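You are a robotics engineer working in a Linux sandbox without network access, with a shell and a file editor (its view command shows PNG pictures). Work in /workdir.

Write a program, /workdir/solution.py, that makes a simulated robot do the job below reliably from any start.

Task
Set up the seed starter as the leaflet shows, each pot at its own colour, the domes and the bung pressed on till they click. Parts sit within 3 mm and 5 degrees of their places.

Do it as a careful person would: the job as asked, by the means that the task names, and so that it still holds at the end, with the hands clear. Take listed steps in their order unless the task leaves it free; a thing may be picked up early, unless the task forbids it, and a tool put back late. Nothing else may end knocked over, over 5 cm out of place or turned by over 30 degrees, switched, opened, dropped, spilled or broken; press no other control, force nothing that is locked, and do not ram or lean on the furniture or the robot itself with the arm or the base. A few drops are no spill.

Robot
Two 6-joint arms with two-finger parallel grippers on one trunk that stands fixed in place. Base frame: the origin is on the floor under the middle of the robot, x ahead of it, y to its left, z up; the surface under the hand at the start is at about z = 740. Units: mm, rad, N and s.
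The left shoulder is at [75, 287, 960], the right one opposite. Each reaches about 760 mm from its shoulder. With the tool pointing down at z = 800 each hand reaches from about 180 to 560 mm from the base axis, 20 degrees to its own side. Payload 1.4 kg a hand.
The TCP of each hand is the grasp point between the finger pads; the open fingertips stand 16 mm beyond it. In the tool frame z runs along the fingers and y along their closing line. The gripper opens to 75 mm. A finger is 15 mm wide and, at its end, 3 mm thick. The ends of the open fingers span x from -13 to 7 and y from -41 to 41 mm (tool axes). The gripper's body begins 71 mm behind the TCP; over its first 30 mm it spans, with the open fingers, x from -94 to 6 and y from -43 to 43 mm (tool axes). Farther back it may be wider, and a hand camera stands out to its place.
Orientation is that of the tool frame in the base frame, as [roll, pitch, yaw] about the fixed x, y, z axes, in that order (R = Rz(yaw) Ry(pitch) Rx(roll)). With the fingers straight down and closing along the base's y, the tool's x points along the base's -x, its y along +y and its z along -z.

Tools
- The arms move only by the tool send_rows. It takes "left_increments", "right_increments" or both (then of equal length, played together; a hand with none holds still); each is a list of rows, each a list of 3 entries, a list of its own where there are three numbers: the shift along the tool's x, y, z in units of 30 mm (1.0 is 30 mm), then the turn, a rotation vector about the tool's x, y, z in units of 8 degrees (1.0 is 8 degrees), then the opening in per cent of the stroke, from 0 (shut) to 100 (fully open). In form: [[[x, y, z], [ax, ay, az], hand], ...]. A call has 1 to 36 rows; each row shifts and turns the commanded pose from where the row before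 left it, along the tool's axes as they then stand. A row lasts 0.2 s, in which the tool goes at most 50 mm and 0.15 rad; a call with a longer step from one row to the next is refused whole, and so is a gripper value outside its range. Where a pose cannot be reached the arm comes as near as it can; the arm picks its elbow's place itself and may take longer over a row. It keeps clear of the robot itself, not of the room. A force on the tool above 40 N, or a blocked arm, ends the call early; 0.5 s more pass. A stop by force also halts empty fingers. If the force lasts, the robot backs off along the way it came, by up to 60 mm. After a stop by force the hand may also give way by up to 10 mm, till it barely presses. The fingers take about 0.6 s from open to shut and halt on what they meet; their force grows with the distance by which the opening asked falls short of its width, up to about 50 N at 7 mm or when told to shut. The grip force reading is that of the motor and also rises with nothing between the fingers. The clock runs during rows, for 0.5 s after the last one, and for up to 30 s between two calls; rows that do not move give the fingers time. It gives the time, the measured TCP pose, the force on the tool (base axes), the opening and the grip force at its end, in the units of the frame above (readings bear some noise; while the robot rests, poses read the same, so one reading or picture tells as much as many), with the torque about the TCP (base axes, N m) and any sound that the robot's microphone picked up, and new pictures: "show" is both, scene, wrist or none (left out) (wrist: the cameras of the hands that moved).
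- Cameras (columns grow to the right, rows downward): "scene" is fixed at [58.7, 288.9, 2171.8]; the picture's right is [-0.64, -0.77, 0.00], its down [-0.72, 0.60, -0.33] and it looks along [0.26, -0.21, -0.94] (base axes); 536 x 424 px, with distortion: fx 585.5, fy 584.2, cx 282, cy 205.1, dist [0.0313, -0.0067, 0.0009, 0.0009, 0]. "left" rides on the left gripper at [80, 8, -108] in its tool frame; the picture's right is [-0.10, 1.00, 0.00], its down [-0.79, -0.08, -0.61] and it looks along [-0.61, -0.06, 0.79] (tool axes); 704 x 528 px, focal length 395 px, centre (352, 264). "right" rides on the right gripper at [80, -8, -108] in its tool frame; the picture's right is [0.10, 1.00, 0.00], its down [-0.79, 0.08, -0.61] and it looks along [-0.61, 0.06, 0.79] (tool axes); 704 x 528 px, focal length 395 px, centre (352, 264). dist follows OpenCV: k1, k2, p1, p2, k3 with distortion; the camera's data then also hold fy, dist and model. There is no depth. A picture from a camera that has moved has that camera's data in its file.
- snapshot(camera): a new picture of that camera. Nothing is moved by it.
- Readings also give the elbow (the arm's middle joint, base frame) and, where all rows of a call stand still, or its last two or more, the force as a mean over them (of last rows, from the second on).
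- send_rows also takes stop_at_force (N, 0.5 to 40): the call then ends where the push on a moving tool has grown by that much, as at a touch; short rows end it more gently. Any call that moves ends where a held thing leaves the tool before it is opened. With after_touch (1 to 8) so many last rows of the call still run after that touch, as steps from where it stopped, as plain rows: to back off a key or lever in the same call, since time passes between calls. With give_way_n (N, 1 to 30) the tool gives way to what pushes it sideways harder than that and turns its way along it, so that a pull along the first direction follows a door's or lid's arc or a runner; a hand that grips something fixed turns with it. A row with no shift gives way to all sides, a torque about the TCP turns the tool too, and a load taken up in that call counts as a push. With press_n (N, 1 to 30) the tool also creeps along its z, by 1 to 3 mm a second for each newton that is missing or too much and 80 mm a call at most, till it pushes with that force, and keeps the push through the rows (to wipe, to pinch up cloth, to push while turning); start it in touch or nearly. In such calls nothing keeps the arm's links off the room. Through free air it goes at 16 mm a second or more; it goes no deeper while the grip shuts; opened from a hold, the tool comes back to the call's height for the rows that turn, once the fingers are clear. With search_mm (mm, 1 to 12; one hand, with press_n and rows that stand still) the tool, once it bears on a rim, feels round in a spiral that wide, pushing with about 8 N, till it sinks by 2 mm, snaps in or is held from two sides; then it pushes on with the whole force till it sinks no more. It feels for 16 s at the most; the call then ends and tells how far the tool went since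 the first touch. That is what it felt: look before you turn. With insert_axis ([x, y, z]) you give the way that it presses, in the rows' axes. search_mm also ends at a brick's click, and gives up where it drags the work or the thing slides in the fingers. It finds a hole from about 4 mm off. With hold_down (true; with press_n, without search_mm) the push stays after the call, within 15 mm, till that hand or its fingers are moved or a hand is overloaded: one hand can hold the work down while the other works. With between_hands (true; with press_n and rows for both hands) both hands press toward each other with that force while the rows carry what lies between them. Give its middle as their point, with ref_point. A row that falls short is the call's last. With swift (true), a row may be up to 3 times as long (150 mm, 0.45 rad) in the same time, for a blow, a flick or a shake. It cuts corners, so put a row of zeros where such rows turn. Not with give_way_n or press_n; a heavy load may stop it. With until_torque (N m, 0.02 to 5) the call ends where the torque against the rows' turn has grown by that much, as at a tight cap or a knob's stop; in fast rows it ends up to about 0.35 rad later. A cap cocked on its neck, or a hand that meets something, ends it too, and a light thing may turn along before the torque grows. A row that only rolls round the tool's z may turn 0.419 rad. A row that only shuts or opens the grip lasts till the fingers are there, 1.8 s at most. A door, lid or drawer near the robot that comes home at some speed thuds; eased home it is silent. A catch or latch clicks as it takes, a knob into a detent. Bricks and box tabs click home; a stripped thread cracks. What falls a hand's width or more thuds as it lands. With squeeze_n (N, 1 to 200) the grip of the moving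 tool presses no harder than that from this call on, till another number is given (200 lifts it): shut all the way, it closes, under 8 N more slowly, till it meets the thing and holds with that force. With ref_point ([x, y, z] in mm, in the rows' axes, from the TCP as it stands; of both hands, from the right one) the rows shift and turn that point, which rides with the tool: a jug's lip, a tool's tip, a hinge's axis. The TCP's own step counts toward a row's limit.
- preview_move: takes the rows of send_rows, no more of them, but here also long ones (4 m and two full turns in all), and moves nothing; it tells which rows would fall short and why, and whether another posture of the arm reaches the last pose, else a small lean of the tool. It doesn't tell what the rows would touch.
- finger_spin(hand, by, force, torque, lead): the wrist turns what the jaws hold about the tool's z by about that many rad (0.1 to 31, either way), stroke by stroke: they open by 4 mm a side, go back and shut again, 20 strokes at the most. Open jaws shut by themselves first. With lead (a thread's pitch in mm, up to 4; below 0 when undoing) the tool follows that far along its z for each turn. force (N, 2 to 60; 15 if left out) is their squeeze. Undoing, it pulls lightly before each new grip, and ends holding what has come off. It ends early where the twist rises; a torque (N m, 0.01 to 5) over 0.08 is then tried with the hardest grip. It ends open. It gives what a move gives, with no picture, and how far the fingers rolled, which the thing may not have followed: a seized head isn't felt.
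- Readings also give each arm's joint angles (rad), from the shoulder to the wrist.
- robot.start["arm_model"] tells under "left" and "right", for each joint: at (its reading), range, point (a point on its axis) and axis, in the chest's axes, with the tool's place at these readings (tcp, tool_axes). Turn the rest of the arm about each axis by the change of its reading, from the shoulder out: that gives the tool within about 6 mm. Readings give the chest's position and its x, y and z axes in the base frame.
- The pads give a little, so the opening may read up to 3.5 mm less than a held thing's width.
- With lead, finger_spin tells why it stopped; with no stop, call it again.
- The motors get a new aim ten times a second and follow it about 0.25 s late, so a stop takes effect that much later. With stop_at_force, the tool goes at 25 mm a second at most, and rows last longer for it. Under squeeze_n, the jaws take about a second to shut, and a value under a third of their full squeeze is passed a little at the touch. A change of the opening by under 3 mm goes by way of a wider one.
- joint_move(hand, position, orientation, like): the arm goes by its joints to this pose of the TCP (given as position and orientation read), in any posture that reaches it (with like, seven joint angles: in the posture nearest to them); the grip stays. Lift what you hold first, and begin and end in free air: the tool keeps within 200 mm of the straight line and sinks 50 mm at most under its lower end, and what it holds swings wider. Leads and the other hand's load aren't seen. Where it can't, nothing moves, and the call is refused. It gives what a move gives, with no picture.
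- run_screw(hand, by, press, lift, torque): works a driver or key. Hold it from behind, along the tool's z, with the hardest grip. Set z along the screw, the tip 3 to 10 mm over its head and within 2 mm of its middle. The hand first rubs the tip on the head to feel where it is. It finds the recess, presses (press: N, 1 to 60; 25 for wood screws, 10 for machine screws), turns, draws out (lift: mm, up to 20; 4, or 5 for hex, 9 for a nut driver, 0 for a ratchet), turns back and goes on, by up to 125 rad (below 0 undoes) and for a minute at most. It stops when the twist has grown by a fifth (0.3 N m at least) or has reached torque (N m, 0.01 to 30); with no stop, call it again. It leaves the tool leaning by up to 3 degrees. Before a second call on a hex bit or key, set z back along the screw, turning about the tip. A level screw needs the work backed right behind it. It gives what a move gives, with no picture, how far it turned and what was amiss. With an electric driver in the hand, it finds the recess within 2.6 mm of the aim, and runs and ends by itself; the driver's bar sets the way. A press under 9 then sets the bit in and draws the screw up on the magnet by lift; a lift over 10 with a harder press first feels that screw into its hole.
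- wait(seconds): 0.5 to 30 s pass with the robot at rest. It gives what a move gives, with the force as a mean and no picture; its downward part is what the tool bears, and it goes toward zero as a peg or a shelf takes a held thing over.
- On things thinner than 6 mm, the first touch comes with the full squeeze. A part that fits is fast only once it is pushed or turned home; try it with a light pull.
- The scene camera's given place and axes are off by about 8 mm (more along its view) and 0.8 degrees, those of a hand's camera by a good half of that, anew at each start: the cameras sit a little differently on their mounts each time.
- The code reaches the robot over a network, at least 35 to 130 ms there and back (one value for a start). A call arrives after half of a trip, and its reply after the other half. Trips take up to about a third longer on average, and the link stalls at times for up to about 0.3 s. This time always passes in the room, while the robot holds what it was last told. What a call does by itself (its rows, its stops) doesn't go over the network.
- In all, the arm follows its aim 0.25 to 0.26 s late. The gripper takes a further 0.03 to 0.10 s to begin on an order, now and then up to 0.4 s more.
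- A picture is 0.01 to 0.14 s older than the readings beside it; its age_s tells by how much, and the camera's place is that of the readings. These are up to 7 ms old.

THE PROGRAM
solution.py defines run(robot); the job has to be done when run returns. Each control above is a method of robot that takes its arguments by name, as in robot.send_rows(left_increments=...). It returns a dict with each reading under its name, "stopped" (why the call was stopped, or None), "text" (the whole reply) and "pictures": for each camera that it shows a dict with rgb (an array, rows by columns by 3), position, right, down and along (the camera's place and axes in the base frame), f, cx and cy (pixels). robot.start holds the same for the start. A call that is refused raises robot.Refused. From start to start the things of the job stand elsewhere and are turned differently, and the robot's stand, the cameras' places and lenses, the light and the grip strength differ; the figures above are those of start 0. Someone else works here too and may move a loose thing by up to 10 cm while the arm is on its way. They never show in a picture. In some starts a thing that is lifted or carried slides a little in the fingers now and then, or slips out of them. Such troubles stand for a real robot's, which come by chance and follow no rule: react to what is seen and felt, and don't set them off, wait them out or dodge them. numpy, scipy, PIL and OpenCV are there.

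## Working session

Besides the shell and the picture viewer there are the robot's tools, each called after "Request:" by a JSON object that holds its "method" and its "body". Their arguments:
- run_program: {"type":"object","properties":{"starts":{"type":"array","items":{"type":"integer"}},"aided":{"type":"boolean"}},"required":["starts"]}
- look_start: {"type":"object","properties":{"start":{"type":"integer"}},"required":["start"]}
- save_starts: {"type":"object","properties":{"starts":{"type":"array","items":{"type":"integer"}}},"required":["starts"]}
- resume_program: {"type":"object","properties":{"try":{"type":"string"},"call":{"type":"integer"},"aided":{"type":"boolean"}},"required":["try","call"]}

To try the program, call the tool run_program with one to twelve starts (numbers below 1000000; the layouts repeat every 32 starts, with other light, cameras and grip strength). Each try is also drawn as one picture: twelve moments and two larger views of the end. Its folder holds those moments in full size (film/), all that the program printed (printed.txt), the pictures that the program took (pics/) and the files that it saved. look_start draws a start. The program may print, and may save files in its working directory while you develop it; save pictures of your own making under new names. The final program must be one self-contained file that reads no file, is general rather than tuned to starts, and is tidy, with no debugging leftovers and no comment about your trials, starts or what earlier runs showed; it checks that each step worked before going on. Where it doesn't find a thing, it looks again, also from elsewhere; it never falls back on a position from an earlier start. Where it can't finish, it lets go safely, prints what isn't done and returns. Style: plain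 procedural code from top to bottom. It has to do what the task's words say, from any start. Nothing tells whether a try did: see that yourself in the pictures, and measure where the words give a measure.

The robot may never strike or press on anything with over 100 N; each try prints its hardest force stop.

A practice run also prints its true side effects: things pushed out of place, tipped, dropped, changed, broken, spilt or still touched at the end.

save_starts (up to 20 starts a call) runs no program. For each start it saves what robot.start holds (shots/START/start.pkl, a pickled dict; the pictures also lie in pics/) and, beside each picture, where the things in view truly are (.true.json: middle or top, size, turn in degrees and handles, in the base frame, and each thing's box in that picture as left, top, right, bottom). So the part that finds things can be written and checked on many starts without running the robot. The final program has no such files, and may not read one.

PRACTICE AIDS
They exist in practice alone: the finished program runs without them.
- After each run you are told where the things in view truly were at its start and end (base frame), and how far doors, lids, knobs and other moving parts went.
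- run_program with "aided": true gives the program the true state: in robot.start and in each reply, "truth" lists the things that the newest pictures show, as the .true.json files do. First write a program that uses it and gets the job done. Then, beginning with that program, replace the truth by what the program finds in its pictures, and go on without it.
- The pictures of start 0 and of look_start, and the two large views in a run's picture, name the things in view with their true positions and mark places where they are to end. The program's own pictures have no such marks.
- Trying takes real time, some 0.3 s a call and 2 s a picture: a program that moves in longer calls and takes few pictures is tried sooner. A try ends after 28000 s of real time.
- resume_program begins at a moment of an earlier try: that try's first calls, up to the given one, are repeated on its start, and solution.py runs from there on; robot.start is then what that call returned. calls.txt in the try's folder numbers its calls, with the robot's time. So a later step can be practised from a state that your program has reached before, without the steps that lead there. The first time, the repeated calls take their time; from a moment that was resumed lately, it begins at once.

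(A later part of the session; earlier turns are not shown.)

```bash
cd /workdir; cat src/20_vision* src/25_world*
```

```text
# ---------------------------------------------------------------- pictures

WOOD_TINT = np.array([0.19, -0.38])
COLOURLESS = ("light", "shade", "any")


def tint(rgb):
    """Red and blue against green, and brightness, all as logarithms."""
    logs = np.log(np.maximum(rgb, 0) + 8)
    return logs[..., 0] - logs[..., 1], logs[..., 2] - logs[..., 1], logs[..., 1]


def make_view(picture):
    """A picture made ready for measuring, with the camera's pose as the robot reads it."""
    rgb = np.asarray(picture["rgb"]).astype(np.float32)
    focal = np.array([picture["f"], picture.get("fy", picture["f"])])
    centre = np.array([picture["cx"], picture["cy"]]) - 0.5
    if picture.get("dist") is not None:
        lens = np.array([[focal[0], 0, centre[0]], [0, focal[1], centre[1]], [0, 0, 1]])
        rgb = cv2.undistort(rgb, lens, np.asarray(picture["dist"], float))
    rgb = cv2.GaussianBlur(rgb, (0, 0), 0.6)
    red, blue, light = tint(rgb[::4, ::4])
    wood = (red > 0.06) & (red < 0.4) & (blue < -0.22) & (blue > -0.65)
    cast = np.zeros(2)
    if wood.mean() > 0.1:
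        cast = np.clip([np.median(red[wood]), np.median(blue[wood])] - WOOD_TINT, -0.06, 0.06)
    axes = Rotation.from_matrix(np.column_stack([picture["right"], picture["down"], picture["along"]]))
    return {"rgb": rgb, "focal": focal, "centre": centre, "cast": cast, "maps": {},
            "light": np.percentile(light, 75), "camera": pose(picture["position"], axes.as_matrix())}


def likeness(colour, rgb, view):
    """How much these pixels look like a colour, from 0 to 1."""
    red, blue, light = tint(rgb)
    red, blue, light = red - view["cast"][0], blue - view["cast"][1], light - view["light"]
    tests = {"green": (-0.15 - red, 0.12 - blue, blue + 0.65),
             "blue": (-0.08 - red, blue - 0.1),
             "purple": (red - 0.06, blue - 0.08),
             "orange": (red - 0.37, -0.55 - blue),
             "red": (red - 0.42, blue + 0.55, 0.12 - blue),
             "yellow": (0.27 - red, red + 0.15, -0.62 - blue),
             "brown": ((-0.42 - light) / 3, red + 0.06, 0.36 - red, blue + 0.4, 0.12 - blue),
             "pale": (blue - red + 0.36, red + 0.2, 0.2 - blue, (light + 1) / 3),
             "teal": (-0.01 - red, red + 0.25, 0.1 - blue),
             "black": ((-0.3 - light) / 3, 0.2 - red)}[colour]
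    return np.prod([soft_step(test / 0.07) for test in tests], axis=0)


def contrast(colour, inner, outer, view):
    """How much two rows of pixels look like the inside and the outside of an edge of that colour."""
    if colour in COLOURLESS:
        step = tint(inner)[2] - tint(outer)[2]
        return np.clip({"light": step, "shade": -step, "any": abs(step)}[colour] / 0.2, 0, 1)
    inside, outside = likeness(colour, inner, view), likeness(colour, outer, view)
    faint = 0.3 * np.clip(np.log((inside + 1e-4) / (outside + 1e-4)), 0, 1)
    if colour == "pale":
        faint = np.maximum(faint, 0.3 * inside)
    return np.clip(1.5 * (inside - outside), faint, 1)


def project(view, points):
    local = carry(inv(view["camera"]), points)
    depth = np.maximum(local[..., 2], 1.0)
    return local[..., :2] / depth[..., None] * view["focal"] + view["centre"], depth


def sample(image, pixels):
    pixels = np.asarray(pixels, np.float32)
    return cv2.remap(image, pixels[..., 0], pixels[..., 1], cv2.INTER_LINEAR, borderMode=cv2.BORDER_REPLICATE)


def in_picture(view, pixels, margin=4):
    return ((pixels > margin) & (pixels < np.array(view["rgb"].shape[1::-1]) - 1 - margin)).all(-1)


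def outline(view, thing, others):
    """The visible edges of a thing: points, their colours and their outward normals in the picture."""
    eye = carry(inv(thing["pose"]), view["camera"][:3, 3])
    opaque = [body for body in thing["shape"] if "planes" in body and not body["clear"]]
    pieces = []
    for part in thing["shape"]:
        if part["colour"] is None:
            continue
        if "planes" in part:
            points, along, away = solid_outline(part, eye)
            probe, limit = points + 0.8 * away, np.inf
        else:
            points, along, away = mark_outline(part, eye)
            probe, limit = points + unit(eye - points), -np.inf if part["sunk"] else 1
        keep = np.ones(len(points), bool)
        for body in opaque:
            if body is not part:
                keep &= ray_hits(body, eye, probe) >= limit
        pieces.append((points[keep], along[keep], away[keep], np.full(keep.sum(), part["colour"], "U6")))
    points, along, away, colours = (np.concatenate(column) for column in zip(*pieces))
    points, axes = carry(thing["pose"], points), thing["pose"][:3, :3]
    pixels, depth = project(view, points)
    tangent = project(view, points + along @ axes.T)[0] - pixels
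    normals = unit(tangent[:, ::-1] * [1, -1])
    outward = ((project(view, points + away @ axes.T)[0] - pixels) * normals).sum(1)
    keep = in_picture(view, pixels) & (depth > 25) & (abs(outward) * depth > 0.12 * view["focal"][0])
    for other in others:
        if other is not thing and keep.any():
            back = inv(other["pose"])
            eye, local = carry(back, view["camera"][:3, 3]), carry(back, points)
            for body in other["shape"]:
                if "planes" in body and not body["clear"]:
                    keep &= ray_hits(body, eye, local) > 1 - 2.0 / depth
    return {"points": points[keep], "colours": colours[keep], "pixels": pixels[keep],
            "normals": (normals * np.sign(outward)[:, None])[keep],
            "weight": np.minimum(norm(tangent, axis=1)[keep] * 2.5 / 4, 1)}


def find_edges(view, edges, reach):
    """For each outline point the offset in pixels to the best edge of its colour, and that edge's strength."""
    if not len(edges["points"]):
        return np.zeros(0), np.zeros(0)
    steps = np.arange(-reach - 2.5, reach + 2.6, 0.5)
    rgb = sample(view["rgb"], edges["pixels"][:, None] + steps[:, None] * edges["normals"][:, None])
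    slope = norm(rgb[:, 2:] - rgb[:, :-2], axis=2)[:, 3:-3]
    before, middle, after = slope[:, :-2], slope[:, 1:-1], slope[:, 2:]
    score = np.zeros(middle.shape)
    for colour in set(edges["colours"]):
        rows = edges["colours"] == colour
        score[rows] = contrast(colour, rgb[rows, 1:-9], rgb[rows, 9:-1], view)
    score *= (middle >= before) & (middle > after)
    score *= middle / (middle + 8)
    steps = steps[5:-5]
    best = np.arange(len(score)), (score * (1 - 0.5 * (steps / reach) ** 2)).argmax(1)
    fine = (after[best] - before[best]) / (2 * (2 * middle[best] - before[best] - after[best]) + 1e-6)
    return steps[best[1]] + 0.5 * np.clip(fine, -0.5, 0.5), score[best]


def edge_slopes(view, edges, pivot):
    """Pixels that each edge point moves along its normal for a twist of the thing about the pivot."""
    local = carry(inv(view["camera"]), edges["points"])
    scaled = edges["normals"] * view["focal"] / local[:, 2:]
    push = np.c_[scaled, -(scaled * local[:, :2]).sum(1) / local[:, 2]] @ view["camera"][:3, :3].T
    return np.c_[push, np.cross(edges["points"] - pivot, push)]


# ---------------------------------------------------------------- what is known of the room
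# Hands, cameras and parts are nodes of a tree. Each has a pose on its parent, and one Kalman filter holds
# the uncertainty of all these poses and of the arms' errors. Every picture refines them together.

PLAY = (1.2, 1.2, 1.2, 0.3, 0.3, 0.3)
ARM_SPREAD = np.r_[np.radians([1, 1.5, 1.5, 3, 3, 4]), 6, 6, 6, np.radians([0.5, 0.5, 0.5])]


def spread_of(spread):
    """A covariance from three spreads in mm and three in degrees."""
    return np.diag(np.r_[spread[:3], np.radians(spread[3:])] ** 2)


def new_states(world, covariance):
    first = len(world["cov"])
    world["cov"] = np.pad(world["cov"], (0, len(covariance)))
    world["cov"][first:, first:] = covariance
    return slice(first, len(world["cov"]))


def add_node(world, name, parent, local, spread, shape=(), kind=None):
    node = {"name": name, "parent": parent, "local": local, "shape": shape, "kind": kind, "support": 0.0,
            "seen": 0.0, "lost": False, "states": new_states(world, spread_of(spread))}
    world["nodes"][name] = node
    refresh(world)
    return node


def refresh(world):
    """Work out every node's pose in the base frame."""
    def place(node):
        if "arm" in node:
            return node["model"][0] @ node["local"]
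        return node["local"] if node["parent"] is None else place(node["parent"]) @ node["local"]

    for node in world["nodes"].values():
        if "arm" in node:
            node["model"] = true_tool(node["arm"], node["angles"])
    for node in world["nodes"].values():
        node["pose"] = place(node)


def twists(world, node):
    """The node's twist about the base's origin for a change of each state."""
    result = np.zeros((6, len(world["cov"])))
    while node is not None:
        about = np.eye(6)
        about[:3, 3:] = np.cross(np.eye(3), node["pose"][:3, 3])
        result[:, node["states"]] = about @ np.kron(np.eye(2), node["pose"][:3, :3])
        if "arm" in node:
            result[:, node["arm"]["states"]] = about @ node["model"][2]
        node = node["parent"]
    return result


def nudge(world, change):
    for node in world["nodes"].values():
        step = change[node["states"]]
        node["local"] = node["local"] @ pose(step[:3], turn(step[3:]))
        if "arm" in node:
            node["arm"]["errors"] = node["arm"]["errors"] + change[node["arm"]["states"]]
    refresh(world)


def loosen(world, node, spread, pivot=(0, 0, 0)):
    """Allow that a node has shifted, and turned about a pivot, by so many mm and degrees along its own axes."""
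    about = np.eye(6)
    about[:3, 3:] = np.cross(np.eye(3), pivot)
    world["cov"][node["states"], node["states"]] += about @ spread_of(spread) @ about.T


def remember(world):
    return world["cov"].copy(), [(entry, dict(entry)) for node in world["nodes"].values()
                                 for entry in (node, node.get("arm", node))]


def restore(world, memory):
    world["cov"] = memory[0].copy()
    for entry, values in memory[1]:
        entry.update(values)


def set_node(world, node, parent, place, spread):
    """Put a node on a parent at a pose in the base frame, and forget what was known of it."""
    node.update(parent=parent, local=place if parent is None else inv(parent["pose"]) @ place, lost=False)
    world["cov"][node["states"]] = world["cov"][:, node["states"]] = 0
    loosen(world, node, spread)
    refresh(world)


def parts_of(world):
    """The parts whose places are known."""
    return [node for node in world["nodes"].values() if node["kind"] and not root_of(node)["lost"]]


def standing(world):
    return [part for part in parts_of(world) if "arm" not in root_of(part)]


def root_of(node):
    return node if node["parent"] is None else root_of(node["parent"])


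def take_reply(world, reply):
    """Bring the hands up to date with a reply's readings."""
    world["reply"] = reply
    world["clicks"] += any(word in str(reply.get("heard")) for word in ("snap", "click"))
    for name in HANDS:
        hand = world["nodes"][name]
        reading = pose(reply[name + "_position"], Rotation.from_euler("xyz", reply[name + "_orientation"]).as_matrix())
        angles = np.array(reply[name + "_joint angles"])[JOINTS]
        tool, slopes = read_tool(hand["arm"], angles)
        trust = slopes.T * np.repeat([1 / 0.2, 1 / 0.001], 3) ** 2
        angles += np.linalg.solve(trust @ slopes + np.eye(6) / 0.0006 ** 2, trust @ twist_between(tool, reading))
        kept = np.exp(-np.sqrt(norm(angles - hand["angles"])))
        hand["local"] = pose(hand["local"][:3, 3] * kept, turn(turn_of(hand["local"][:3, :3]) * kept))
        world["cov"][hand["states"]] *= kept
        world["cov"][:, hand["states"]] *= kept
        loosen(world, hand, np.multiply(PLAY, np.sqrt(1 - kept ** 2)))
        if abs(reply[name + "_opening"] - hand["opening"]) > 0.4:
            hand["opening"] = reply[name + "_opening"]
            hand["shape"] = gripper_shape(hand["opening"])
        hand["angles"], hand["reading"] = angles, reading
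    refresh(world)


def make_world(robot):
    start = robot.start
    world = {"robot": robot, "nodes": {}, "cov": np.zeros((0, 0)), "clicks": 0}
    add_node(world, "scene camera", None, make_view(start["pictures"]["scene"])["camera"], (5, 5, 12, 0.6, 0.6, 0.6))
    for name, side in zip(HANDS, (1, -1)):
        hand = add_node(world, name, None, np.eye(4), PLAY)
        arm = make_arm(start, name)
        arm["states"] = new_states(world, np.diag(ARM_SPREAD ** 2))
        hand.update(arm=arm, angles=arm["at"], opening=-1.0, grip=100.0, side=side)
        axes = [[-0.0975 * side, -0.7869, -0.6093], [0.9952, -0.077 * side, -0.0598 * side], [0, -0.6122, 0.7907]]
        mount = pose((80, 8 * side, -108), Rotation.from_matrix(axes).as_matrix())
        hand["camera"] = add_node(world, name + " camera", hand, mount, (2.6, 2.6, 6.5, 0.3, 0.3, 0.3))
        hand["fingers"] = [add_node(world, f"{name} finger {way}", hand, np.eye(4), (0.1, 0.1, 0.1, 0, 0, 0),
                                    finger_shape(way)) for way in (1, -1)]
    take_reply(world, start)
    for name in HANDS:
        world["nodes"][name]["aim"] = world["nodes"][name]["reading"]
    return world


# ---------------------------------------------------------------- measuring in pictures


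def edges_of(world, view, node):
    view["camera"] = view["node"]["pose"]
    hiding = [world["nodes"][name] for name in HANDS] + parts_of(world) if node["kind"] else []
    return outline(view, node, hiding)


def state_slopes(world, view, node, edges):
    return edge_slopes(view, edges, np.zeros(3)) @ (twists(world, node) - twists(world, view["node"]))


def colour_map(view, colour):
    if colour not in view["maps"]:
        view["maps"][colour] = cv2.GaussianBlur(likeness(colour, view["rgb"], view).astype(np.float32), (0, 0), 1.2)
    return view["maps"][colour]


def region_score(view, edges, pixels, gap):
    """For each placing of an outline (rows of pixels), how well it has its colours inside and not outside."""
    total = np.zeros(len(pixels))
    for colour in set(edges["colours"]) - set(COLOURLESS):
        rows = edges["colours"] == colour
        image, step = colour_map(view, colour), gap * edges["normals"][rows]
        drop = sample(image, pixels[:, rows] - step) - sample(image, pixels[:, rows] + step)
        total += np.maximum(drop, 0) @ edges["weight"][rows]
    return total


def grid(span, step):
    line = np.arange(-int(span / step), int(span / step) + 1) * step
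    return np.stack(np.meshgrid(line, line), -1).reshape(-1, 2)


def rough_offsets(world, view, nodes):
    """Slide and roll the outlines of these nodes together, as far as they may be off, to where they fit best."""
    outlines = [edges_of(world, view, node) for node in nodes]
    slopes = np.vstack([state_slopes(world, view, node, edges) for node, edges in zip(nodes, outlines)])
    if len(slopes) < 10:
        return {}
    span = np.clip(3.5 * np.percentile(np.sqrt(((slopes @ world["cov"]) * slopes).sum(1)), 80), 8, 90)
    few = {key: np.concatenate([edges[key] for edges in outlines])[::len(slopes) // 400 + 1] for key in outlines[0]}
    centre = few["pixels"].mean(0)
    size = np.sqrt(((few["pixels"] - centre) ** 2).sum(1).mean())
    step = max(2, span / 22)
    shifts, best = grid(span, step), (0, np.eye(2), np.zeros(2))
    most = min(0.5 * span / size, 0.2)
    for roll in np.linspace(-most, most, 2 * min(int(most * size / step), 5) + 3):
        rolled = turn(UP * roll)[:2, :2]
        scores = region_score(view, few, (few["pixels"] - centre) @ rolled.T + centre + shifts[:, None], step + 0.5)
        scores *= 1 - 0.15 * (shifts ** 2).sum(1) / span ** 2 - 0.05 * (roll / most) ** 2
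        if scores.max() > best[0]:
            best = scores.max(), rolled, shifts[scores.argmax()]
    moves = [(edges["pixels"] - centre) @ (best[1] - np.eye(2)).T + best[2] for edges in outlines]
    return {node["name"]: (edges, (move * edges["normals"]).sum(1), edges["weight"] / 8)
            for node, edges, move in zip(nodes, outlines, moves)}


def fine_offsets(world, view, nodes, reach):
    """The offsets of these nodes' outlines to the nearest edges. Notes how much of each has an edge on it."""
    found = {}
    for node in nodes:
        edges = edges_of(world, view, node)
        offsets, strength = find_edges(view, edges, reach)
        node["seen"] = edges["weight"].sum()
        node["support"] = edges["weight"] @ ((strength > 0.12) & (abs(offsets) < 1.3)) / (node["seen"] + 1e-6)
        found[node["name"]] = edges, offsets, strength * edges["weight"] / (1 + (2.5 * offsets / reach) ** 2) / 1.5
    return found


def filter_step(world, view, found, moved):
    """One Gauss-Newton step of the filter's update. Gives the whole change so far and the new covariance."""
    size = len(moved)
    information, pull = np.zeros((size, size)), np.zeros(size)
    for name, (edges, offsets, weight) in found.items():
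        slopes = state_slopes(world, view, world["nodes"][name], edges)
        information += slopes.T @ (slopes * weight[:, None])
        pull += slopes.T @ (weight * offsets)
    covariance = np.linalg.solve(np.eye(size) + world["cov"] @ information, world["cov"])
    total = covariance @ (pull + information @ moved)
    nudge(world, total - moved)
    return total, (covariance + covariance.T) / 2


def fit(world, view, groups, rough=True, reaches=(7, 5, 4, 3, 2.5, 2, 2)):
    """Fit groups of nodes to a picture. Nodes whose outlines find too few edges are left out."""
    nodes = [node for group in groups for node in group]
    moved, found = np.zeros(len(world["cov"])), {}
    for group in groups:
        if group and rough:
            found.update(rough_offsets(world, view, group))
    moved, covariance = filter_step(world, view, found, moved)
    used = nodes
    for i, reach in enumerate(reaches):
        found = fine_offsets(world, view, used, reach)
        used = [node for node in used if node["seen"] > 2 and (i < 3 or node["support"] > 0.3)]
        moved, covariance = filter_step(world, view, {node["name"]: found[node["name"]] for node in used}, moved)
    world["cov"] = covariance
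    fine_offsets(world, view, nodes, 2)


def view_from(world, camera, picture):
    return {**make_view(picture), "node": camera, "camera": camera["pose"]}


def candidates(view, kind, area, count):
    """Places in an area (x0, x1, y0, y1) where a view from above shows a patch like that of this kind."""
    colour, height, radius = PATCHES[kind]
    x, y = np.meshgrid(np.arange(area[0], area[1], 2.0), np.arange(area[2], area[3], 2.0))
    pixels = project(view, np.dstack([x, y, 0 * x + BOARD + height]))[0]
    plan = sample(colour_map(view, colour), pixels) * in_picture(view, pixels)
    blob = cv2.GaussianBlur(plan, (0, 0), radius / 3) - 0.8 * cv2.GaussianBlur(plan, (0, 0), radius / 1.5)
    peaks = np.argwhere((blob >= cv2.dilate(blob, np.ones((11, 11)))) & (blob > 0.01))
    peaks = sorted(map(tuple, peaks), key=lambda peak: -blob[peak])[:count]
    return [np.array([x[peak], y[peak]]) for peak in peaks]


def search(world, view, kind, area):
    """Poses at which a part of this kind seems to stand in the area, each with a score, the best first."""
    view["camera"] = view["node"]["pose"]
    large = kind in ("trough", "deck")
    hands = [world["nodes"][name] for name in HANDS]
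    results = []
    for spot in candidates(view, kind, area, 4 if large else 10):
        place, yaw = np.r_[spot, TABLE if kind == "trough" else BOARD], 0.0
        stages = ((60, 5, 0.5, 13), (8, 1.5, 0.06, 9)) if large else ((30, 3, 0, 1), (5, 1, 0, 1))
        for span, step, swing, count in stages:
            shifts, options = np.pad(grid(span, step), ((0, 0), (0, 1))), []
            for angle in yaw + np.linspace(-swing, swing, count):
                edges = outline(view, {"shape": SHAPES[kind], "pose": upright(place, angle)}, hands)
                edges = {key: value[::len(value) // 150 + 1] for key, value in edges.items()}
                coloured = ~np.isin(edges["colours"], COLOURLESS)
                pixels, depth = project(view, edges["points"] + shifts[:, None])
                gap = max(1.5, 0.8 * step * view["focal"][0] / depth.mean()) if coloured.any() else 0
                scores = region_score(view, edges, pixels, gap) / (edges["weight"] @ coloured + 3)
                options.append((scores.max(), angle, place + shifts[scores.argmax()]))
            score, yaw, place = max(options, key=lambda option: option[0])
        results.append((score, upright(place, yaw)))
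    return sorted(results, key=lambda result: -result[0])
```

```bash
cd /workdir; cat src/30_motion* src/35_look*
```

```text
# ---------------------------------------------------------------- moving


def distance(a, b):
    """How far apart two poses are in mm, with a turn counted at a lever of 300 mm."""
    twist = twist_between(a, b)
    return max(norm(twist[:3]), 300 * norm(twist[3:]))


def line(a, b, pace):
    """Poses evenly spaced on the way from a to b."""
    count = max(1, int(np.ceil(distance(a, b) / pace)))
    return [twisted(a, twist_between(a, b) * (i + 1) / count, a[:3, 3]) for i in range(count)]


def reset_aim(world, hand):
    """After a call that was cut short, make the commanded pose a known one: the pose that is read."""
    name, reply, robot = hand["name"], world["reply"], world["robot"]
    hand["aim"] = hand["reading"]
    try:
        take_reply(world, robot.joint_move(hand=name, position=reply[name + "_position"], like=reply[name + "_joint angles"],
                                           orientation=reply[name + "_orientation"]))
    except robot.Refused:
        pass


def send(world, hand, aims, **options):
    """Send the rows that take the commanded pose through these poses. Says whether they all ran.
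    The robot takes rows to 0.1 mm and 0.01 degrees, and so does the record of the commanded pose."""
    rows, ends, before = [], [], hand["aim"]
    for aim in aims:
        for end in line(before, aim, 44):
            step = inv(before) @ end
            shift, swing = step[:3, 3].round(1), np.degrees(turn_of(step[:3, :3])).round(2)
            before = before @ pose(shift, turn(np.radians(swing)))
            rows.append([(shift / 30).tolist(), (swing / 8).tolist(), hand["grip"]])
            ends.append(before)
    for first in range(0, len(rows), 36):
        reply = world["robot"].send_rows(**{hand["name"] + "_increments": rows[first:first + 36]}, **options)
        take_reply(world, reply)
        hand["aim"] = ends[first:first + 36][-1]
        if reply["stopped"] or "commanded pose" in reply["text"] or "out of reach" in reply["text"]:
            reset_aim(world, hand)
            return False
    return True


def send_angles(world, hand, path, **options):
    arm = hand["arm"]
    return send(world, hand, [read_tool(arm, np.clip(angles, arm["low"] - 0.04, arm["high"] + 0.04))[0] for angles in path],
                **options)


def lags(hand):
    """How far each joint is from its aim."""
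    return solve_angles(hand["arm"], read_tool, hand["aim"], hand["angles"], slack=0.2)[0] - hand["angles"]


def friction(hand):
    """How far each joint trails its aim while it turns. At the shoulder this grows with the reach."""
    return FRICTION_LAG * [1, 0.4 - 0.6 * hand["model"][1][2, 1] / 500, 1, 1, 1, 1]


def learn_aim(hand, turned, way):
    """What friction does not explain of the joints' lag in free air is put down to the load and to drift
    of the commanded pose, and is allowed for from then on."""
    way = np.where(abs(turned) > 0.004, np.sign(turned), way)
    unexplained = abs(way) * np.clip(lags(hand) - way * friction(hand), -0.02, 0.02)
    hand["aim"] = read_tool(hand["arm"], hand["angles"] + lags(hand) - 0.35 * unexplained)[0]


def move(world, hand, targets, pace=30):
    """Move the tool along straight lines through true poses, and slow down at the end.
    Each joint is led by as much as its friction makes it trail."""
    path, places = [hand["angles"]], [hand["pose"]]
    for target in targets:
        places += line(places[-1], target, pace)
    places[-2:] = [*line(places[max(-3, -len(places))], places[-2], 16), *line(places[-2], places[-1], 8)]
    for place in places[1:]:
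        path.append(solve_angles(hand["arm"], true_tool, place @ inv(hand["local"]), path[-1])[0])
    way, aims = np.zeros(6), []
    for last, angles in zip(path, path[1:]):
        moving = (abs(angles - last) > 1e-4) & (abs(np.array(path) - last).max(0) > FRICTION_LAG / 4)
        way = np.where(moving, np.sign(angles - last), way)
        aims += [point + way * friction(hand) for point in ([angles] if aims else [last, angles])]
    check(send_angles(world, hand, aims), f"the {hand['name']} arm was stopped on its way")
    turned = path[-1] - path[max(-4, -len(path))]
    learn_aim(hand, np.zeros(6), way * (turned * way > 2 * FRICTION_LAG))


def ease(world, hand, thing, target, weights, free=True):
    """A short, exact move of the hand or of a thing in it. The weights tell how much each part of the twist
    matters. Joints stick and slip, so only those turn that gain more than their jerks lose."""
    arm, start = hand["arm"], hand["angles"]
    offset = inv(hand["model"][0]) @ thing["pose"]

    def improve(angles, used):
        tool, slopes = true_tool(arm, angles)[:2] if angles is not start else hand["model"][:2]
        place = tool @ offset
        slopes = weights @ slopes_at(tool, slopes, place[:3, 3]) * used
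        miss = weights @ twist_between(place, target)
        step = joint_step(slopes, miss, (np.minimum(arm["low"], start) - angles) * used,
                          (np.maximum(arm["high"], start) - angles) * used)
        jerks = norm(slopes, axis=0) * np.maximum(JERK, 2 * JERK - abs(step))
        return norm(miss - slopes @ step) ** 2 + jerks @ jerks, angles + step, used

    _, goal, used = min((improve(start, np.array(used)) for used in product((0, 1), repeat=6)), key=lambda option: option[0])
    if not used.any():
        return
    goal = improve(improve(goal, used)[1], used)[1]
    way = np.sign(goal - start)
    count = int(np.clip(distance(hand["model"][0], true_tool(arm, goal)[0]) / 3, 3, 14))
    aims = [start + way * friction(hand) + (goal - start) * i / count for i in range(count + 1)]
    if send_angles(world, hand, aims) and free:
        learn_aim(hand, hand["angles"] - start, way)


def bring(world, hand, thing, target, weights, tolerance, tries=4, free=True):
    """Ease a thing to a target until it is there."""
    for _ in range(tries):
        if norm(weights @ twist_between(thing["pose"], target)) < tolerance:
            break
        ease(world, hand, thing, target, weights, free)


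def press(world, hand, point, first, last):
    """Push straight down at a point that rides on the tool, with a force that grows from first to last."""
    give = -slopes_at(*hand["model"][:2], point)[2] / STIFFNESS
    forces = [*np.linspace(first, last, 2 + int(abs(last - first) / 2)), last, last]
    send_angles(world, hand, [hand["angles"] + give * force for force in forces])


def lower(world, hand, point, depth):
    """Lower a point that rides on the tool by the shoulder alone, so that no other joint jerks it aside."""
    fall = -SHOULDER / slopes_at(*hand["model"][:2], point)[2, 1]
    start = hand["angles"] + np.sign(fall) * friction(hand)
    send_angles(world, hand, [start + fall * step for step in np.linspace(0, depth, 2 + int(depth / 2))])


def feel_round(world, hand, point, centre, radius):
    """Bear down lightly on a point that rides on the tool, and let the wrist circle it about a centre."""
    slopes = slopes_at(*hand["model"][:2], point)
    start = hand["angles"] - 2.5 * slopes[2] / STIFFNESS - np.sign(slopes[2]) * SHOULDER * friction(hand)
    sweep = np.linalg.pinv(slopes[:2] * [0, 0, 0, 1, 1, 0])
    miss = (centre - point)[:2]
    spots = [miss + unit(miss) * radius * part for part in (0, 0.3, 0.6)]
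    for i in range(24):
        spots.append(miss + turn(UP * 0.7 * i)[:2, :2] @ unit(miss) * radius * (0.7 + 0.3 * min(i / 9, 1)))
    send_angles(world, hand, [start + sweep @ spot for spot in [*spots, miss, miss]])


def relax(world, hand):
    """Take the strain out of the joints, so that the tool presses on nothing."""
    send_angles(world, hand, [hand["angles"]])


def set_grip(world, hand, opening, **options):
    hand["grip"] = float(np.clip(100 * opening / STROKE, 0, 100))
    send(world, hand, [hand["aim"]] * 2, **options)


def travel(world, hand, target):
    """Take an empty hand to a pose, over the top of everything."""
    height = max([BOARD + 80] + [part["pose"][2, 3] + SIZES[part["kind"]][2] for part in standing(world)]) + 45
    ends = [shifted(end, UP * max(height - end[2, 3], 0)) for end in (hand["pose"], target)]
    move(world, hand, [*ends, target])


def park(world, hand):
    rest = pose((270, 450 * hand["side"], 970), leaning(0.5 * hand["side"], 5))
    if distance(hand["pose"], rest) > 40:
        travel(world, hand, rest)


def other_hand(world, hand):
    return world["nodes"][HANDS[hand["side"] > 0]]


# ---------------------------------------------------------------- looking

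KIT = ("trough", "deck", *COLOURS, "bung", "block", "block", "block", "dome", "dome", "dome", "float")
WORK_AREA = (280, 720, -480, 600)


def take_view(world, hand=None):
    """A new picture from a hand's camera, or from the scene camera."""
    if hand is None:
        return view_from(world, world["nodes"]["scene camera"], world["robot"].snapshot(camera="scene")["pictures"]["scene"])
    send(world, hand, [hand["aim"]], show="wrist")
    return view_from(world, hand["camera"], world["reply"]["pictures"][hand["name"]])


def look(world, hand):
    """Take a picture with this hand and fit the parts to it, in groups that move together."""
    view = take_view(world, hand)
    still = standing(world)
    fit(world, view, [still] + [[part] for part in parts_of(world) if "arm" in root_of(part)])
    return view


def shows(part, support=0.5):
    """Whether the last picture showed the part where it is taken to be."""
    return not root_of(part)["lost"] and part["seen"] > 6 and part["support"] > support


def view_pose(point, heading, lean, away, below, aside=0.0):
    """A tool pose whose camera sees a point from some way off, some degrees below the picture's middle."""
    axes = leaning(heading + aside, lean)
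    down = np.radians(52.3 - lean + below)
    eye = point - away * np.array([np.cos(heading) * np.cos(down), np.sin(heading) * np.cos(down), -np.sin(down)])
    return pose(eye - axes @ [80, 0, -108], axes)


def look_at(world, hand, point, swing=0.0, away=370):
    """Look at a point from above and from the hand's own side."""
    targets = [view_pose(point, heading_to(hand, point) + swing, lean, away, 14) for lean in range(15, 45, 5)]
    travel(world, hand, next((target for target in targets if reachable(hand, target)), targets[-1]))
    return look(world, hand)


def learn_camera(world, hand):
    """Find how a hand's camera sits on its mount from the edges of the open fingers over the bare table."""
    for x, y in ((330, 130), (300, 220), (330, 60)):
        move(world, hand, [pose((x, y * hand["side"], 900), leaning(-0.5 * hand["side"], -10))])
        loosen(world, hand["camera"], (2, 2, 4, 0, 0, 0))
        fit(world, take_view(world, hand), [[finger] for finger in hand["fingers"]])
        if min(finger["support"] for finger in hand["fingers"]) > 0.7:
            break


def overlap(kind, place, other):
    """Whether a part of this kind at this pose would stand where another part is."""
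    (small, small_place), (large, large_place) = sorted([(kind, place), (other["kind"], other["pose"])],
                                                        key=lambda pair: SIZES[pair[0]][1])
    offset = (inv(large_place) @ small_place)[:2, 3]
    return (abs(offset) < np.add(SIZES[large][:2], 0.4 * SIZES[small][0])).all()


def free_places(world, view, part, area):
    """Where in an area a picture seems to show this part, clear of the others, the likeliest place first."""
    others = [other for other in standing(world) if root_of(other) is not part]
    return [place for score, place in search(world, view, part["kind"], area)
            if score > 0.2 and not any(overlap(part["kind"], place, other) for other in others)]


def suppose(world, part, place, across, up):
    set_node(world, part, None, place, (across, across, up, 0.1, 0.1, 5 if SIZES[part["kind"]][1] > 100 else 0))


def find_in(world, view, part):
    """Search a hand's picture for a part that is not where it was. Says whether it is found."""
    memory = remember(world)
    for place in free_places(world, view, part, WORK_AREA)[:3]:
        suppose(world, part, place, 10, 5)
        fit(world, view, [[part]], rough=False)
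        if shows(part, 0.62) and abs(part["pose"][2, 3] - (TABLE + BOARD) / 2) < 12:
            return True
        restore(world, memory)
    return False


def locate(world, hand, part):
    """Make sure where a loose part is: look where it was, then from other sides, then all over the table."""
    last = part["pose"][:3, 3] + UP * 20
    for swing in (0, 0.45, -0.45):
        view = look_at(world, hand, last, swing)
        if shows(part, 0.6) or find_in(world, view, part):
            return
    part["lost"] = True
    park(world, hand)
    park(world, other_hand(world, hand))
    hints = [place[:2, 3] for place in free_places(world, take_view(world), part, WORK_AREA)[:2]]
    for x, y in hints + [(x, y * hand["side"]) for x in (420, 580) for y in (400, 200, 0)]:
        if find_in(world, look_at(world, hand, np.array([x, y, BOARD + 20])), part):
            return
    raise Trouble(f"the {part['kind']} is not to be found")


def survey(world):
    """Find the parts roughly in the scene camera's picture, then closely with each hand's camera."""
    view = take_view(world)
    for i, kind in enumerate(KIT):
        name = f"{kind} {KIT[:i + 1].count(kind)}" if KIT.count(kind) > 1 else kind
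        part = add_node(world, name, None, upright((500, 0, BOARD)), np.zeros(6), SHAPES[kind], kind)
        part["lost"] = True
        for place in free_places(world, view, part, WORK_AREA)[:1]:
            suppose(world, part, place, 50, 0.3)
    fit(world, view, [parts_of(world)], rough=False, reaches=(3, 2.5, 2, 2, 2))
    for name in HANDS:
        hand = world["nodes"][name]
        for y in (40 + 280 * hand["side"], 50 + 60 * hand["side"]):
            look_at(world, hand, np.array([520, y, BOARD + 20]))
        park(world, hand)


def read_labels(world, hand):
    """The colour of the label behind each of the deck's pot holes."""
    deck = world["nodes"]["deck"]
    for swing in (0, 0.4, -0.4):
        view = look_at(world, hand, carry(deck["pose"], [0, 29, 15]), swing, 330)
        if not shows(deck):
            locate(world, hand, deck)
            continue
        order = []
        for _, y in POT_HOLES:
            points = carry(deck["pose"], [[45, y + across, z] for across in range(-22, 23, 4) for z in (11, 14, 20, 23)])
            shares = {colour: sample(colour_map(view, colour), project(view, points[None])[0]).mean() for colour in COLOURS}
            order += [colour for colour in COLOURS if shares[colour] > max(0.1, 0.7 * sum(shares.values()))]
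        if sorted(order) == sorted(COLOURS):
            return order
    raise Trouble("the deck's labels cannot be read")
```

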